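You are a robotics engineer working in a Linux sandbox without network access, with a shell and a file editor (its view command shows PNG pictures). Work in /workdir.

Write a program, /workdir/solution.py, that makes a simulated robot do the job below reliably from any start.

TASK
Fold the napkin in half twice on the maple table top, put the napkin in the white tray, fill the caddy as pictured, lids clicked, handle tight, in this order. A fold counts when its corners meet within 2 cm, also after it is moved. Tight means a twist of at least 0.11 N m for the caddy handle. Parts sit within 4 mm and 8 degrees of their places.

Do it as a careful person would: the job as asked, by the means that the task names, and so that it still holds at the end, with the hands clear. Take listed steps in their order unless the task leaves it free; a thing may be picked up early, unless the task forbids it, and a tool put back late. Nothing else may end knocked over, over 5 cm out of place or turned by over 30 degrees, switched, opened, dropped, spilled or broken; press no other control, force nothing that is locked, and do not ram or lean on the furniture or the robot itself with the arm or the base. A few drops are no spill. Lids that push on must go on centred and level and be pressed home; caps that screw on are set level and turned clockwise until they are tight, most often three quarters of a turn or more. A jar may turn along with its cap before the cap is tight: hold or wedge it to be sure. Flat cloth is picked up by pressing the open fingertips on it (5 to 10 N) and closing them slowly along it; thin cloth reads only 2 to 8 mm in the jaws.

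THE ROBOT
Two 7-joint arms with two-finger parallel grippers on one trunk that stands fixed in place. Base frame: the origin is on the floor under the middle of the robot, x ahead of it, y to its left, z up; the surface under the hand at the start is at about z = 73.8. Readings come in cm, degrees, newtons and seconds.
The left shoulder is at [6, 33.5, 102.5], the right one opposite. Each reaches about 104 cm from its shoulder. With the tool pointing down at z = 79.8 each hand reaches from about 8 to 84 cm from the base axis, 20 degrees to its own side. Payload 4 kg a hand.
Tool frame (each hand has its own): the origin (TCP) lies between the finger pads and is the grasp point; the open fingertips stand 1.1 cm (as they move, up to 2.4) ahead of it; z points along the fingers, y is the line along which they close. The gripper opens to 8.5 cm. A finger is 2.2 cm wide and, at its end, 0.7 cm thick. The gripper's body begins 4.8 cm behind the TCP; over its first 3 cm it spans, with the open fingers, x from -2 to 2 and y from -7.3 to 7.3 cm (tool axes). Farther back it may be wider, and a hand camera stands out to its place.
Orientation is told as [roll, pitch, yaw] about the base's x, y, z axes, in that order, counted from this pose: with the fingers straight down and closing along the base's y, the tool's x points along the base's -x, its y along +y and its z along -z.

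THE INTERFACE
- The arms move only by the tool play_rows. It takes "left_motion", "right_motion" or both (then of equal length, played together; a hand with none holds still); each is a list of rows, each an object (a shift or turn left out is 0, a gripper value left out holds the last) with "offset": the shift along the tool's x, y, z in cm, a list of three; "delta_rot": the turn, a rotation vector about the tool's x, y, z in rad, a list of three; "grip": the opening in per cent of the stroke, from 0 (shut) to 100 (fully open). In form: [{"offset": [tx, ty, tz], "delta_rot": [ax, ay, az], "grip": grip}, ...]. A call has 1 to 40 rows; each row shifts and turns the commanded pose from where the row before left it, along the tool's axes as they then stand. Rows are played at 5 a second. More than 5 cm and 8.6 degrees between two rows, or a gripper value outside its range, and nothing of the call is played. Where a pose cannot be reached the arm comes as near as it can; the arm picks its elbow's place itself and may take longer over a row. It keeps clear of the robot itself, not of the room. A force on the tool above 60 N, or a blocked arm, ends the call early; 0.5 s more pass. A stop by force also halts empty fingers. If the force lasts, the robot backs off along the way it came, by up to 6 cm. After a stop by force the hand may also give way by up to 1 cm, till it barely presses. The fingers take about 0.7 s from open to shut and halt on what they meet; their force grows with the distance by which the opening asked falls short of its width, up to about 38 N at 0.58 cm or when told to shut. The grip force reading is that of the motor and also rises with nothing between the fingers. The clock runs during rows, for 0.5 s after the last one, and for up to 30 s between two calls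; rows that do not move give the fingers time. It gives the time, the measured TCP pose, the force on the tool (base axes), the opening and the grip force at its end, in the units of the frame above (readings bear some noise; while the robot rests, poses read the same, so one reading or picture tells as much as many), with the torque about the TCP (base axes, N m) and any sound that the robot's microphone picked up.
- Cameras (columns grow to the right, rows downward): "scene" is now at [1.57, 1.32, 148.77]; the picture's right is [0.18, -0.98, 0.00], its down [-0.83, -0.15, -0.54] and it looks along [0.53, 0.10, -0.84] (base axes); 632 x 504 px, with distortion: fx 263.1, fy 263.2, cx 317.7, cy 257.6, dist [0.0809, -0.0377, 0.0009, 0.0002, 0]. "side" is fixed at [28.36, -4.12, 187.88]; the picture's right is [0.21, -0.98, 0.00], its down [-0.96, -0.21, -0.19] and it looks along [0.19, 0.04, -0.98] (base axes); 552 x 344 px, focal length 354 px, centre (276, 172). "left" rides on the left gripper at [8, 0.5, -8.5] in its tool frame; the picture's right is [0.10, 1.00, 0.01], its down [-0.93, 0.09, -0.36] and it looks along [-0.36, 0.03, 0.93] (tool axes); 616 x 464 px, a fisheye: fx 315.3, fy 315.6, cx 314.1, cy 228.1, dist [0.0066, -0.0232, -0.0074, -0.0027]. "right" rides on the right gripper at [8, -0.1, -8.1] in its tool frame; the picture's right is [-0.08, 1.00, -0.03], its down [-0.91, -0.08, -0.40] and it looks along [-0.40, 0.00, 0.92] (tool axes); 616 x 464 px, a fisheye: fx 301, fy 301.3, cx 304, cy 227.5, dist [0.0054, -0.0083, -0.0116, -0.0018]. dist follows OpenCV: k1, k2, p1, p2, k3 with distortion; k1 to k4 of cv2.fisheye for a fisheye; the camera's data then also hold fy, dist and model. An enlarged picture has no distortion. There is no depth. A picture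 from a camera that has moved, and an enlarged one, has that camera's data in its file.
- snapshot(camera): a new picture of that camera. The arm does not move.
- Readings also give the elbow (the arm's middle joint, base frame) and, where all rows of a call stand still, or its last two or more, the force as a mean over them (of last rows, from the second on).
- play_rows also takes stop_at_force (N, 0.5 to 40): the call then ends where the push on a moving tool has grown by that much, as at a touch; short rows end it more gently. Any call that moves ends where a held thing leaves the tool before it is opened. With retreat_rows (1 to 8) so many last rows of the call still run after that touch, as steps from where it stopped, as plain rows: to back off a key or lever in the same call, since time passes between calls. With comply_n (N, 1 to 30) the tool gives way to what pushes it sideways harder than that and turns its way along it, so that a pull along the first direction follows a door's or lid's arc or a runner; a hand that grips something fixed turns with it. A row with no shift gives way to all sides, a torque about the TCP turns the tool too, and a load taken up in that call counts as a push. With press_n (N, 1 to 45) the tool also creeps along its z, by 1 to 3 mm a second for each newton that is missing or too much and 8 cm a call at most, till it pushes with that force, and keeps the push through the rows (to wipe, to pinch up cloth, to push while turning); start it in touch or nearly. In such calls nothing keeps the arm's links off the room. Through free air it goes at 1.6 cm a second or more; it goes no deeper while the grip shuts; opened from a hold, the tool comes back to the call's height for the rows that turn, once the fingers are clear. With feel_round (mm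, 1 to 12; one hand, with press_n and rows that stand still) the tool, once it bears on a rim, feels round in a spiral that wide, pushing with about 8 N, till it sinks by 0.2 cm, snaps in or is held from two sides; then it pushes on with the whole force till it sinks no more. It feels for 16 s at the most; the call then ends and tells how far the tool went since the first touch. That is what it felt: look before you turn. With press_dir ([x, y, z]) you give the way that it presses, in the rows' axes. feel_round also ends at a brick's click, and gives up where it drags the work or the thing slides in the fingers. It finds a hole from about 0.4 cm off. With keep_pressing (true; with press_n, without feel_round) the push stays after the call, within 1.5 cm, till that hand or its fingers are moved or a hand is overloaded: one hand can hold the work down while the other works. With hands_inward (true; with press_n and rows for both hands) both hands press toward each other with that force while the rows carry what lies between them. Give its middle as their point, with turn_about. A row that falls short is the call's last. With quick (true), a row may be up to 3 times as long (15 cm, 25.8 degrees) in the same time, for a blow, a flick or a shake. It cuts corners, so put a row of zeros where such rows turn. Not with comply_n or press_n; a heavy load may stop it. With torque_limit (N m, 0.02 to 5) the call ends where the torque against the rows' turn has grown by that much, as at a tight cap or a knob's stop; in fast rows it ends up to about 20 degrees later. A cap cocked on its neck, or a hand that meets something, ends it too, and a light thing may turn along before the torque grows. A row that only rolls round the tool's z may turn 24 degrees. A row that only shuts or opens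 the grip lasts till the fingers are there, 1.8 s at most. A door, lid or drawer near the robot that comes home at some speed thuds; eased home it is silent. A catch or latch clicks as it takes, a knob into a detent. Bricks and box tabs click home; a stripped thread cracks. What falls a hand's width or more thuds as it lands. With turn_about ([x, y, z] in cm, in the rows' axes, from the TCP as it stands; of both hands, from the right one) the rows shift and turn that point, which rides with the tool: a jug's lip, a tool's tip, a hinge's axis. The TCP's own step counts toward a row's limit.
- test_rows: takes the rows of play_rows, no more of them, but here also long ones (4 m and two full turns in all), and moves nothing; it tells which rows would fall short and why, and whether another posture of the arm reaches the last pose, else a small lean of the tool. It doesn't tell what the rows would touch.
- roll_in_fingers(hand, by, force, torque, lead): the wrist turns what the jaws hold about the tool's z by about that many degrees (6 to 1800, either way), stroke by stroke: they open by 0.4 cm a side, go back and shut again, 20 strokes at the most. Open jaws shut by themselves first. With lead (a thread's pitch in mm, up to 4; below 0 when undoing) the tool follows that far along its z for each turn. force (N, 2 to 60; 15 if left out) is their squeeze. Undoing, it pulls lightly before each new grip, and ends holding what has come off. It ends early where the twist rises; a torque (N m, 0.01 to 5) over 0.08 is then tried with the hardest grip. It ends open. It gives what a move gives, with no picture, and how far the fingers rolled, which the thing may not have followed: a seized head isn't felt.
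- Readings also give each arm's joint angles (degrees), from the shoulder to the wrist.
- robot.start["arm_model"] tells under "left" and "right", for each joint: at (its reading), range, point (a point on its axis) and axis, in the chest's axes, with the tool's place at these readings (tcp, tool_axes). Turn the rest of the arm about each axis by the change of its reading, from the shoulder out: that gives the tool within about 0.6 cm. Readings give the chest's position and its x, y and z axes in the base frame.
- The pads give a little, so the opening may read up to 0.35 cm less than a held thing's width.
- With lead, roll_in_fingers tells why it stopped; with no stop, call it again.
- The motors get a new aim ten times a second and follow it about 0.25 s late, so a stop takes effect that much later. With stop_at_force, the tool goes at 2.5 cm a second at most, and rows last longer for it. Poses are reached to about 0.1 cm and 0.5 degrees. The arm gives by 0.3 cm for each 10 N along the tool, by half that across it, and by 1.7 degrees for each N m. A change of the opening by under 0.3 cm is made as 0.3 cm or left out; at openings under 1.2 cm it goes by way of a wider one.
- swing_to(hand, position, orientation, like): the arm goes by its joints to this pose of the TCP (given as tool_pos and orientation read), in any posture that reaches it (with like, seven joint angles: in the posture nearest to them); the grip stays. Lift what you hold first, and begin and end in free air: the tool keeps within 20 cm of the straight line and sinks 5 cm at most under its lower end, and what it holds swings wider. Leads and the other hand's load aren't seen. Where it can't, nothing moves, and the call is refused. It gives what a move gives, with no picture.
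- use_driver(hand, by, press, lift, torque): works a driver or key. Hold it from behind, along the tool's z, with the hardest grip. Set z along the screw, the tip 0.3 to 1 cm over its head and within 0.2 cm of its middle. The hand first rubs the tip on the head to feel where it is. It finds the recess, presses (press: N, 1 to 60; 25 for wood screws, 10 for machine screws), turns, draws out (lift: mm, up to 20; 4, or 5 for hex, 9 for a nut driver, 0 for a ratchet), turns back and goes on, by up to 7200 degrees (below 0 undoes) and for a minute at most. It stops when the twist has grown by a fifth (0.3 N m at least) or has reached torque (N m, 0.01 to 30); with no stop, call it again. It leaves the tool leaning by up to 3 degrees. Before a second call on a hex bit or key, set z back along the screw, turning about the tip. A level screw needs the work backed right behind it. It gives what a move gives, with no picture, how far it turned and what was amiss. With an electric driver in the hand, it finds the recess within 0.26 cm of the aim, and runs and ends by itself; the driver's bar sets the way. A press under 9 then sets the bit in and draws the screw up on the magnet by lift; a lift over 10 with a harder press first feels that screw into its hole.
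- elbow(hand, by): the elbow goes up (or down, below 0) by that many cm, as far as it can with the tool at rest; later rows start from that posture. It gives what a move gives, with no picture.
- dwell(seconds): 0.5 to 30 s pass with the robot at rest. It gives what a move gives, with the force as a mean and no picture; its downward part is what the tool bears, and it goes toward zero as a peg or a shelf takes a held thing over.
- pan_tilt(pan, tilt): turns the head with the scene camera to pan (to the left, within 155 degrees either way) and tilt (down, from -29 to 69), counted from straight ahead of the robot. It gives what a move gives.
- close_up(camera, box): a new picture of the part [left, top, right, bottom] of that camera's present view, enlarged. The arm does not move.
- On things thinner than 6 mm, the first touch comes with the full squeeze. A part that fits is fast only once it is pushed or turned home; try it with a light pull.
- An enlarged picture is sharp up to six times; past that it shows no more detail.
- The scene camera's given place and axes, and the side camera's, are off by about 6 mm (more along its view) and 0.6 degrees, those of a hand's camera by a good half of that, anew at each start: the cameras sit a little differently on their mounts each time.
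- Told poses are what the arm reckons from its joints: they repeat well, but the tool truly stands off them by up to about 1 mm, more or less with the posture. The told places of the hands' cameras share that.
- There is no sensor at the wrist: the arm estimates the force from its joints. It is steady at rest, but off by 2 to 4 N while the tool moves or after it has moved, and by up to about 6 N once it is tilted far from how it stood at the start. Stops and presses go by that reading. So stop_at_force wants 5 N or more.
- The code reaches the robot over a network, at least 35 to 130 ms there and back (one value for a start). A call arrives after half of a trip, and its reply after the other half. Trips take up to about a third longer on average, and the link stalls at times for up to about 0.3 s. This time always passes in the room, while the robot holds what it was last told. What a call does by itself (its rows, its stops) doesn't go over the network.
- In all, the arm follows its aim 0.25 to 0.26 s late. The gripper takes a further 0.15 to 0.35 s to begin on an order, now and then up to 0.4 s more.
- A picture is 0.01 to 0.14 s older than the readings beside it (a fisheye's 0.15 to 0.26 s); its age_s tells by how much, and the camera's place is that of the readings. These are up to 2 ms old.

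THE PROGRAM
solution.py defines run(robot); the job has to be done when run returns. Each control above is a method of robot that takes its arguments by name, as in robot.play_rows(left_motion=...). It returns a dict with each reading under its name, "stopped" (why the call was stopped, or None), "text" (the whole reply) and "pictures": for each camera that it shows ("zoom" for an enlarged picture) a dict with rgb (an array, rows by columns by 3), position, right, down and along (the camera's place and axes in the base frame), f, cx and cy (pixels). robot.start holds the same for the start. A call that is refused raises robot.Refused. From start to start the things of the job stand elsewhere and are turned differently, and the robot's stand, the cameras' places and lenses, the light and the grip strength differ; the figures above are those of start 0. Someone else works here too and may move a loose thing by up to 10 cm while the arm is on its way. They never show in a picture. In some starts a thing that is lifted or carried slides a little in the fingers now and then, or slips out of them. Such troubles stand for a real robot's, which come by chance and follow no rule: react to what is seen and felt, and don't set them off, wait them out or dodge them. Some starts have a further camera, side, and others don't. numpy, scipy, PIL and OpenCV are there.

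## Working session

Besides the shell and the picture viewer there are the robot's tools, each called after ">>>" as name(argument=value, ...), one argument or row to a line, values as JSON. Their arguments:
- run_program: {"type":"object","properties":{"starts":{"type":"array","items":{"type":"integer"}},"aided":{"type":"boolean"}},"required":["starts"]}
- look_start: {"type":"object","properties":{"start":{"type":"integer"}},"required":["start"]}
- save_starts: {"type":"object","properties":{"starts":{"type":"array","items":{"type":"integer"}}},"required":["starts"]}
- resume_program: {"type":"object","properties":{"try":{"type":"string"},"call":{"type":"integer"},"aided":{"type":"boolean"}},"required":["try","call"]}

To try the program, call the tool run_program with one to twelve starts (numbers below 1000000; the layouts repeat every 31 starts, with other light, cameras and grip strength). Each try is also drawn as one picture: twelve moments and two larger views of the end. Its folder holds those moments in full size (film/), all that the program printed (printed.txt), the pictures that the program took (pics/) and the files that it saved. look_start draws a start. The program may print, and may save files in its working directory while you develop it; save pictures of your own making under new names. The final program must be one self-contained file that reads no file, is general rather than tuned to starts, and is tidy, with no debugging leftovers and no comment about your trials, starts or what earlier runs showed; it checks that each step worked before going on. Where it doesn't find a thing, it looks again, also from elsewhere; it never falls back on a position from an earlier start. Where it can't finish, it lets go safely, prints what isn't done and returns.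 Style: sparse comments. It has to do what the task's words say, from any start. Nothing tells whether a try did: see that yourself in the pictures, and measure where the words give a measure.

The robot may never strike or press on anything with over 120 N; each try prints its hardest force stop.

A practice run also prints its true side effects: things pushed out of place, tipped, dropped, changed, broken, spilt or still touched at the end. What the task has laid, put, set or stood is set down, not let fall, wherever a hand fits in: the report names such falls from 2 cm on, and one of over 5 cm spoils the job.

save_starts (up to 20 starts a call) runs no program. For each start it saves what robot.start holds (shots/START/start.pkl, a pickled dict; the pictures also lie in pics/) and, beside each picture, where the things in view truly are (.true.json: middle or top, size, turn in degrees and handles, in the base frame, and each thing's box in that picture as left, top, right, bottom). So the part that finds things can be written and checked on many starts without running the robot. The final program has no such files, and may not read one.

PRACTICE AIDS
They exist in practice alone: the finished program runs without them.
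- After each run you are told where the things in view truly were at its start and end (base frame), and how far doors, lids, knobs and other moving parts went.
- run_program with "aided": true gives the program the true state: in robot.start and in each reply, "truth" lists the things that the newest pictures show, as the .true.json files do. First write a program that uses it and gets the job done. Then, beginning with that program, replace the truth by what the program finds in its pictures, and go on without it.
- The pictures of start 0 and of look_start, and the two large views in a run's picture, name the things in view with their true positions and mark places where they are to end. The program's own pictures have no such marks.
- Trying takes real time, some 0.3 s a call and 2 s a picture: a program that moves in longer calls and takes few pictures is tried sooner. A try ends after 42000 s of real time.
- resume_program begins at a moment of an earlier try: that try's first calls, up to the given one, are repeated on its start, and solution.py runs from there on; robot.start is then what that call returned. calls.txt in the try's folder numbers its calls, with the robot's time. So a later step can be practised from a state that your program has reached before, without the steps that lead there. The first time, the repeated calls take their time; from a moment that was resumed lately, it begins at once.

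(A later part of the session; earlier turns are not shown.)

```bash
cd /workdir && wc -l src/*.py dev/*.py
```

```text
   178 src/a_geom.py
   176 src/b_robot.py
   163 src/c_sight.py
   227 src/d_find.py
   307 src/e_site.py
   202 src/f_parts.py
   242 src/g_caddy.py
   116 src/h_cloth.py
   378 src/i_napkin.py
    34 dev/base0.py
    12 dev/c1.py
    24 dev/c2.py
    37 dev/c3.py
    19 dev/c4.py
    26 dev/c5.py
    11 dev/calls.py
    85 dev/cloth0.py
    27 dev/d1.py
   104 dev/devlib.py
    27 dev/e1.py
    26 dev/e10.py
    15 dev/e11.py
    16 dev/e12.py
    18 dev/e13.py
    22 dev/e14.py
    19 dev/e2.py
    12 dev/e3.py
    19 dev/e4.py
    17 dev/e5.py
    17 dev/e6.py
    22 dev/e7.py
    18 dev/e8.py
    24 dev/e9.py
     4 dev/last.py
    17 dev/mont.py
    14 dev/n1.py
    14 dev/n2.py
    21 dev/n3.py
    22 dev/off.py
    19 dev/p1.py
    13 dev/p2.py
    11 dev/p3.py
    19 dev/p4.py
    12 dev/pv.py
    42 dev/space.py
     8 dev/t1.py
     9 dev/t2.py
     6 dev/t3.py
     5 dev/t4.py
     6 dev/t5.py
    13 dev/t6.py
     8 dev/tail.py
     6 dev/truth.py
  2909 total
```

```bash
cd /workdir && cat src/i_napkin.py
```

```text
TRAIL = 10.

Pinch = collections.namedtuple('Pinch', 'xy closing gap force anchored')
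Takeup = collections.namedtuple('Takeup', 'cost pinches stances')
Station = collections.namedtuple('Station', 'xy height yaw span pitch')


def balls_at(stances, gap):
    balls = hand_balls(gap)
    return np.array([s.pos + balls[:, :3] @ s.axes.T for s in stances]), balls[:, 3]


class Draper:
    """Pinches the cloth with one hand or both, carries it and lays it down.

    A station gives the point between the hands, the way they face, their distance and their forward lean.
    """

    def __init__(self, site):
        self.site, self.bot = site, site.bot
        self.held = {}
        self.station = None

    def pinch_stances(self, arm, pinch, spin, goal):
        site = self.site
        yaws, leans = tilted([pinch.closing + 90, pinch.closing - 90], range(-50, 51, 5))
        points = at(pinch.xy, site.table.z) + np.outer(1.1 * np.abs(tool(yaws, leans)[:, 2, 0]), UP)
        stances = []
        for cost, pos, R in site.stances(arm, points, tip_reach(pinch.gap), yaws, leans, pinch.gap, ['napkin']):
            roll = arm.roll_of(pos, R) + spin - wrap(arm.bearing(goal, turn(UP, spin) @ R) - arm.bearing(pos, R))
            stances.append(Stance(cost + 3 * max(0, abs(roll) - 135), pos, R))
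        return stances

    def plan(self, pinches, goal, spin=0., in_order=False):
        """The best way to make these pinches, for hands that are to end side by side at the goal."""
        if len(pinches) == 1:
            return min((Takeup(stance.cost, {arm: pinches[0]}, {arm: stance}) for arm in self.bot.arms
                        for stance in self.pinch_stances(arm, pinches[0], spin, goal)), key=lambda plan: plan.cost)
        plans = []
        for pair in [pinches] if in_order else [pinches, pinches[::-1]]:
            spin = wrap(self.site.table.yaw + 90 - heading(pair[0].xy - pair[1].xy))
            options = [self.pinch_stances(arm, pinch, spin, goal) for arm, pinch in zip(self.bot.arms, pair)]
            (left, radii), (right, _) = (balls_at(stances, pinch.gap) for stances, pinch in zip(options, pair))
            apart = np.linalg.norm(left[:, None, :, None] - right[None, :, None], axis=-1) - radii - radii[:, None]
            costs = np.add.outer(*([stance.cost for stance in stances] for stances in options))
            costs += 30 * np.maximum(0, 3 - apart.min((2, 3))) + 2 * max(0, abs(spin) - 80)
            best = np.unravel_index(costs.argmin(), costs.shape)
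            plans.append(Takeup(costs.min(), dict(zip(self.bot.arms, pair)),
                                {arm: stances[i] for arm, stances, i in zip(self.bot.arms, options, best)}))
        return min(plans, key=lambda plan: plan.cost)

    def take(self, plan, facing=None):
        site, bot = self.site, self.bot
        for arm, (_, pos, R) in plan.stances.items():
            aside = 3 * arm.side * site.table.leftward * (len(plan.stances) - 1)
            site.travel(arm, arm.within_reach(pos + at(aside, 9), R), R, plan.pinches[arm].gap)
        for height in (6, 0.5):
            bot.move_both({arm: (pos + height * UP, R) for arm, (_, pos, R) in plan.stances.items()}, speed=1.5)
        force = max(pinch.force for pinch in plan.pinches.values())
        for _ in range(5):
            if not bot.play({arm: self.closing_rows(arm, pinch, P['until'] * pinch.gap) for arm, pinch in plan.pinches.items()}, press_n=force):
                break
        lag(site)  # DEV
        bot.play({arm: arm.rows([(arm.pos + P['rise'] * UP, arm.axes)] * 5, [arm.gap / 2, 0, 0, 0, 0]) for arm in plan.pinches})
        lag(site)  # DEV
        tips = [arm.tip[:2] for arm in plan.stances]
        yaw = heading(tips[0] - tips[1]) - 90 if len(tips) == 2 else facing or site.table.yaw
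        self.station = Station(np.mean(tips, 0), 0., yaw, norm(tips[0] - tips[-1]), 0.)
        self.held = {arm: turn(UP, -yaw) @ arm.axes for arm in plan.stances}
        log('pinched', round(plan.cost), [(arm.name, arm.gap) for arm in self.held])  # DEV
        self.check_hold()

    @staticmethod
    def closing_rows(arm, pinch, until=0.):
        """Rows that shut the fingers slowly; an anchored pinch leaves the finger on its closing side in place."""
        count = max(1, int((arm.gap - until) / P.get('step', 0.5)))
        step = arm.axes.T @ at(way(pinch.closing), 0) * pinch.anchored * (arm.gap - until) / 2 / count
        gaps = np.linspace(min(arm.gap, STROKE), until, count + 1)[1:]
        rows = [{'grip': 100 * gap / STROKE, 'offset': (step * bool(i) + [0.01 * (-1) ** i, 0, 0]).tolist()}
                for i, gap in enumerate([*gaps, until])]
        return [{}, *rows, {'grip': 100 * until / STROKE}]

    def check_hold(self):
        if any(arm.gap < 0.04 for arm in self.held):
            raise Trouble('the fingers do not hold the napkin')

    def pose(self, arm, station):
        site = self.site
        xy = station.xy + arm.side * station.span / 2 * way(station.yaw + 90)
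        posts = site.posts(['napkin'])
        below = posts[np.linalg.norm(posts[:, :2] - xy, axis=1) < posts[:, 2] + 1.8, 3]
        pitches = np.arange(-40, 62, 2)
        poses = [yaw_and_lean(turn(UP, station.yaw) @ turn([0, -1, 0], pitch) @ self.held[arm]) for pitch in pitches]
        stances = site.stances(arm, at(xy, site.level(max([station.height, *below + 1.2]))), tip_reach(0),
                               *map(np.array, zip(*poses)), 0, ['napkin'])
        return stances[np.argmin([s.cost for s in stances] + 1.5 * np.abs(pitches - station.pitch))][1:]

    def carry(self, *changes, speed=2.5):
        """Pass through stations, each given by what differs from the one before."""
        poses = {arm: [(arm.pos, arm.axes)] for arm in self.held}
        for change in changes:
            start, end = self.station, self.station._replace(**change)
            end = end._replace(yaw=start.yaw + wrap(end.yaw - start.yaw))
            legs = int(abs(end.yaw - start.yaw) / 15) + 1
            for share in np.arange(1, legs + 1) / legs:
                self.station = Station(*(a + share * (b - a) for a, b in zip(start, end)))
                goals = {arm: (*self.pose(arm, self.station), poses[arm][-1]) for arm in self.held}
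                count = max(len(arm.path(*goal, speed=speed)) for arm, goal in goals.items())
                for arm, goal in goals.items():
                    poses[arm] += arm.path(*goal, rows=count)
        for _ in range(4):
            if not self.bot.play({arm: arm.rows(track[1:] or track) for arm, track in poses.items()}):
                break
            self.check_hold()
            done = np.argmin(sum(np.array([norm(pos - arm.pos) for pos, _ in track]) for arm, track in poses.items()))
            poses = {arm: track[done:] for arm, track in poses.items()}
        self.check_hold()
        log('carried', [(round(norm(arm.pos - t[-1][0]), 1), round(angle_between(arm.axes, t[-1][1]))) for arm, t in poses.items()]) if any(norm(arm.pos - t[-1][0]) > 0.7 for arm, t in poses.items()) else 0  # DEV

    def stretch(self, most):
        """Draw the left hand away until the resting right hand feels the cloth pull."""
        left, right = self.bot.arms
        apart, rest = unit(left.tip - right.tip), right.force
        for _ in range(10):
            pull, left_over = (right.force - rest) @ apart, most - norm(left.tip - right.tip)
            if pull > 0.6 or left_over < 0.2:
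                break
            if left_over > 3:
                left.shift(apart * left_over, speed=0.3, stop_at_force=5)
            else:
                left.shift(apart * 0.3)
        log('stretched %.1f -> %.1f pull %.1f' % (self.station.span, norm(left.tip - right.tip), pull), _)  # DEV
        if pull > 2:
            left.shift(apart * (1 - pull) / 12)
        self.station = self.station._replace(xy=(left.tip + right.tip)[:2] / 2, span=norm(left.tip - right.tip))

    def hang(self, side, length):
        """Lift the cloth and let it hang down before the table's front edge."""
        table = self.site.table
        self.carry(dict(height=4, span=max(0, self.station.span - 0.3)), speed=1)
        self.carry(dict(height=length / 2), dict(height=length, yaw=table.yaw, xy=table.spot(12, side)),
                   dict(height=length + 1, xy=table.spot(-5, side)))

    def drag_in(self, side, goal, height):
        """Draw the hanging cloth over the table's edge, which keeps its end from folding under."""
        table = self.site.table
        self.carry(dict(xy=table.spot(-5, side), height=5))
        self.carry(dict(xy=table.spot(0, side), height=4.5, pitch=-10), dict(xy=table.spot(6, side), height=min(height + 1, 4.5), pitch=-25),
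                   dict(xy=goal, height=height, pitch=-30), speed=1.5)

    def release(self, ahead=2.5):
        held, self.held = list(self.held), {}
        self.bot.play({arm: [{'grip': 35}, {}] for arm in held})
        for step, speed in ((at(ahead * way(self.station.yaw), 2), 1), (8 * UP, 2.5)):
            self.bot.move_both({arm: (arm.within_reach(arm.pos + step, arm.axes), None) for arm in held}, speed=speed)


class Folder:
    """Spreads the napkin, folds it twice and lays it in the tray."""

    def __init__(self, picker):
        self.picker, self.site, self.draper = picker, picker.site, Draper(picker.site)
        self.hidden = self.site.cloth.spots[::40]

    def lane(self):
        """How far from the table's end the spread napkin best fits between the caddy and the tray."""
        site, table = self.site, self.site.table
        posts = site.posts(['napkin', *site.parts])
        depth, side = table.local(posts).T
        middles = np.arange(table.local(site.caddy.xy)[1], table.local(site.tray.xy)[1], 0.5)
        overlap = np.maximum(0, NAPKIN / 2 + 2.5 + posts[:, 2] - np.abs(side - middles[:, None]))
        return middles[np.argmin((overlap * np.interp(depth, [18, 24, 34, 40], [2, 0.8, 0.6, 0])).max(1) - 0.001 * middles)]

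    def strays(self):
        """The parts that lie in the napkin's way."""
        table, limit = self.site.table, self.lane() - NAPKIN / 2 - 4
        return [name for name, part in self.site.parts.items()
                if any(depth < 40 and side > limit for depth, side in table.local(part_posts(name[0], part.xy, part.yaw)))]

    def put_aside(self, name):
        table, limit = self.site.table, self.lane() - NAPKIN / 2 - (7 if name[0] == 'shaker' else 5)

        def wanted(spots):
            side = table.local(spots)[:, 1]
            return -20 * np.maximum(0, side - limit) - 0.05 * side

        xy, yaw = self.picker.free_spot(name, wanted)
        self.picker.move(name, xy, [yaw, yaw + 180] if name == HANDLE else None)

    def clear_lane(self):
        """Move the parts aside that can be gripped; true when none is left in the way or hidden."""
        site, picker = self.site, self.picker
        for _ in range(12):
            costs = {name: min(grip.cost for grip in picker.grips(name, site.parts[name])) for name in self.strays()}
            log('strays', {title(n): round(c) for n, c in costs.items()}) if costs else 0  # DEV
            if not costs or min(costs.values()) > 70:
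                break
            picker.persist(self.put_aside, min(costs, key=costs.get))
        return not self.strays() and len(site.parts) == 2 * len(WELLS) + 1

    def tips(self):
        """Pinches across the heap's outermost points, each with the cloth's area near that point."""
        site, cloth = self.site, self.site.cloth
        spots = cloth.spots[::5]
        free = spots[(site.room(np.c_[spots, np.full(len(spots), site.table.z)], 0., ['napkin']) > 0.5)
                     & ~site.in_tray(spots, 0.)]
        tips = []
        for index in set(np.argmax(free @ way(np.arange(0, 360, 15)), axis=0)):
            near = spots[np.linalg.norm(spots - free[index], axis=1) < 6]
            pinch = Pinch(near.mean(0), heading(free[index] - near.mean(0)) + 90, 6., 6, False)
            if all(norm(pinch.xy - other.xy) > 1 for other, _ in tips) and site.table.local(pinch.xy)[0] > 3:
                tips.append((pinch, 5 * len(near) * cloth.cell ** 2))
        return tips

    @staticmethod
    def edge_pinch(corner, edge):
        """A pinch along one of a corner's edges, far enough from the corner to leave that uncreased."""
        line = corner.runs[edge]
        index = int(np.clip(len(line) - 4, 2, 4))
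        along = unit(line[min(index + 2, len(line) - 1)] - line[0])
        return Pinch(line[index] + 0.3 * along + (0.6, -0.6)[edge] * perp(along), heading(along), 3.8, 7, True)

    def plan(self, *pinches, **options):
        return self.draper.plan(pinches, self.site.table.spot(8, self.lane()), **options)

    def hang_by_tip(self):
        """Hang the napkin from one tip and lay it out lengthwise, which frees the corner farthest from that tip."""
        site, table, draper, lane = self.site, self.site.table, self.draper, self.lane()
        plan, _ = min(((self.plan(pinch), area) for pinch, area in self.tips()), key=lambda pair: pair[0].cost + 4 * pair[1])
        avoid = np.vstack([self.hidden] + [site.parts[name].xy for name in self.strays()] * 100)

        def covers(sides):
            start, end = table.spot(4, lane + sides[0]), table.spot(33, lane + sides[1])
            return np.sum(np.abs((avoid - start) @ perp(unit(end - start))) < 8) * (not self.is_clear) - abs(np.diff(sides)[0])

        first, last = min(itertools.product((-9, 0, 9), (11, 0, -10)), key=covers)
        draper.take(plan)
        draper.hang(lane + first, 44)
        draper.drag_in(lane + first, table.spot(31, lane + last), 17 - 0.35 * abs(last - first))
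        draper.carry(dict(xy=table.spot(33, lane + last), height=2), speed=1.5)
        draper.release(1)

    def hang_by_two(self, plan, is_edge):
        """Hang the napkin taut between the hands and draw it flat onto the table."""
        table, draper, lane = self.site.table, self.draper, self.lane()
        draper.take(plan)
        right = lane - 11.5
        draper.hang(right + draper.station.span / 2, 34)
        draper.stretch(42)
        span = draper.station.span
        side = lane if is_edge else max(lane, right + span / 2)
        length = 31 if is_edge else np.interp(span, [0, 22, 32, 40], [43, 35, 28, 24])
        depth = min(length + 2, 32)
        draper.drag_in(side, table.spot(depth, side), max(4, (length - 28) / 0.7))
        draper.carry(dict(xy=table.spot(depth + 1.5, side), height=1.5), speed=1)
        draper.release(1)

    def open_up(self):
        """One move that brings the napkin nearer to lying flat."""
        corners = self.site.cloth.corners()
        log('corners', round(self.site.cloth.area), [(self.site.table.local(c.xy).round(1), round(c.score, 2), 'P' if c.plain else 'M', [len(r) for r in c.runs]) for c in corners])  # DEV
        options = []
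        for pair in itertools.combinations(corners, 2):
            if pair[0].plain != pair[1].plain:
                askew = [np.abs(wrap(heading(b.xy - a.xy) - a.yaw - np.array([0, 90]))) for a, b in (pair, pair[::-1])]
                plan = self.plan(*(self.edge_pinch(corner, angles.argmin()) for corner, angles in zip(pair, askew)))
                options.append((plan.cost + sum(map(min, askew)) - 100, plan, True))
        for corner in corners:
            ends = sorted((2 * area - 6 * norm(pinch.xy - corner.xy), i, pinch) for i, (pinch, area) in enumerate(self.tips()))
            for (rank, _, pinch), edge in itertools.product(ends[:2], (0, 1)):
                plan = self.plan(self.edge_pinch(corner, edge), pinch)
                options.append((plan.cost + rank + 140 - 8 * min(len(corner.runs[edge]), 8), plan, False))
        log('options', [(round(o[0]), round(o[1].cost), o[2]) for o in options])  # DEV
        cost, *best = min(options, key=lambda option: option[0], default=[np.inf])
        if cost < 150:
            self.hang_by_two(*best)
        else:
            self.hang_by_tip()

    def first_crease(self):
        """Where to take the napkin by a midline, if it lies flat."""
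        cloth, options = self.site.cloth, []
        for corner, order in itertools.product(cloth.corners() if cloth.area > 0.78 * NAPKIN ** 2 else [], (1, -1)):
            ends = [[(inset, *cloth.locate(corner, np.array([NAPKIN / 2, abs(edge - inset)])[::order]))
                     for inset in (4, 6)] for edge in (0, NAPKIN)]
            for (inset_a, a, clear_a), (inset_b, b, clear_b) in itertools.product(*ends):
                if min(clear_a, clear_b) > 0.35 and abs(norm(a - b) + inset_a + inset_b - NAPKIN) < 1.5:
                    plan = self.plan(*(Pinch(xy, heading(a - b) + 90, 4., 7, False) for xy in (a, b)))
                    options.append((plan.cost + 5 * (inset_a + inset_b) - 40 * (clear_a + clear_b), plan))
        log('creases', [round(o[0]) for o in options]) if options else 0  # DEV
        return min((option for option in options if option[0] < 150), key=lambda option: option[0], default=(0, None))[1]

    def second_crease(self):
        cloth = self.site.cloth
        middle, yaw, _, width = cloth.box()
        yaw = self.site.table.yaw + 90 + wrap(yaw - self.site.table.yaw - 90, 180)
        along, across = ((cloth.spots - middle) @ way(yaw + np.array([0, 90]))).T
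        edges = across[np.abs(along) < 4]
        a, b = (middle + spun((along[np.abs(across - 0.75 * offset) < 1.5].mean(), offset), yaw)
                for offset in (np.percentile(edges, 1) + P['in_l'], np.percentile(edges, 99) - P['in_r']))
        log('crease', self.site.table.local(a), self.site.table.local(b))  # DEV
        return self.plan(*(Pinch(xy, heading(a - b) + 90, P['g2'], P['f2'], False) for xy in (a, b)), in_order=True)

    def fold(self, plan):
        """Lift the cloth by its crease, so that the halves fall together, and draw it back onto the table."""
        draper, lane = self.draper, self.lane()
        draper.take(plan)
        draper.hang(lane, 16.5)
        draper.stretch(draper.station.span + 2.5)
        hanging(self.site)  # DEV
        draper.drag_in(lane, self.site.table.spot(18.5, lane), 1.5)
        draper.release()
        self.look()

    def tow_track(self, start, middle, facing):
        """The hand's places, with the trailing napkin's headings, that leave the napkin square in the tray."""
        site, tray, tracks = self.site, self.site.tray, []
        askew = wrap(heading(start - middle) - facing)
        for way_in, aside, run_up in itertools.product(tray.yaw + askew + np.arange(45, 360, 90), (-20, -10, 0, 10, 20), (8, 14, 20)):
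            via, end = tray.xy - run_up * way(way_in + aside), tray.xy + (norm(start - middle) - 1.) * way(way_in)
            tail, track = start - TRAIL * unit(start - middle), []
            for xy in np.vstack([np.linspace(start, via, 12)[1:], np.linspace(via, end, 12)[1:]]):
                tail = xy - TRAIL * unit(xy - tail)
                track.append((xy, heading(xy - tail)))
            middles = np.array([at(xy - norm(start - middle) * way(yaw), site.table.z) for xy, yaw in track])
            room = min(site.room(middles, 0., ['napkin', 'tray']).min(), site.table.local(middles)[:, 0].min())
            turns = np.abs(wrap(np.diff([heading(start - middle), heading(via - start), heading(end - via)])))
            tracks.append((3 * abs(wrap(track[-1][1] - way_in)) + np.sum(turns ** 2) / 150 + 8 * max(0, 12 - room), track))
        return [(xy, yaw - askew) for xy, yaw in min(tracks, key=lambda track: track[0])[1]]

    def into_tray(self):
        """Take the folded napkin by its closed corner and tow it over the rim into the tray."""
        site, draper, cloth = self.site, self.draper, self.site.cloth
        middle, yaw, _, _ = cloth.box()
        facing = site.table.yaw + wrap(yaw - site.table.yaw, 90) + 45
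        point = cloth.spots[np.argmax(cloth.spots @ way(facing))]
        if P['tm'] == 'perp':
            pinch = Pinch(point - P['bite'] * way(facing), facing + 90, P['tg'], P['tf'], False)
        else:
            pinch = Pinch(point - spun((1.3, P['bite']), facing - 45), facing + 45, P['tg'], P['tf'], False)
        track = self.tow_track(pinch.xy, middle, facing)
        draper.take(draper.plan([pinch], site.tray.xy, wrap(track[-1][1] - facing)), facing)
        draper.carry(dict(height=2.5, pitch=-15), speed=1)
        draper.carry(*(dict(xy=xy, yaw=yaw, height=P['th'], pitch=-30) for xy, yaw in track[:-2]), speed=1.5)
        draper.carry(dict(xy=track[-1][0], yaw=track[-1][1], height=1.5, pitch=-20), speed=1)
        draper.release(1.5)
        self.look()

    def look(self):
        self.site.survey()
        self.hidden = self.hidden[self.site.cloth.read(self.site.cloth.mask, self.hidden) > 0.5]
        snapshot(self.site)  # DEV

    def spread(self):
        for _ in range(6):
            self.is_clear = self.clear_lane()
            plan = self.first_crease()
            if plan:
                return plan
            try:
                self.open_up() if self.is_clear else self.hang_by_tip()
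            except Trouble as trouble:
                print(trouble)
                self.put_back()
            self.look()
        raise Trouble('the napkin does not come to lie flat')

    def put_back(self):
        """After a mishap: lay down what is still held."""
        draper, table = self.draper, self.site.table
        draper.held = {arm: axes for arm, axes in draper.held.items() if arm.gap >= 0.04}
        self.site.park(*(arm for arm in self.site.bot.arms if arm not in draper.held))
        if draper.held:
            if draper.station.height > 1:
                draper.carry(dict(height=25), dict(xy=table.spot(24, self.lane()), span=0), dict(xy=table.spot(32, self.lane()), height=3))
            draper.release(0)
```

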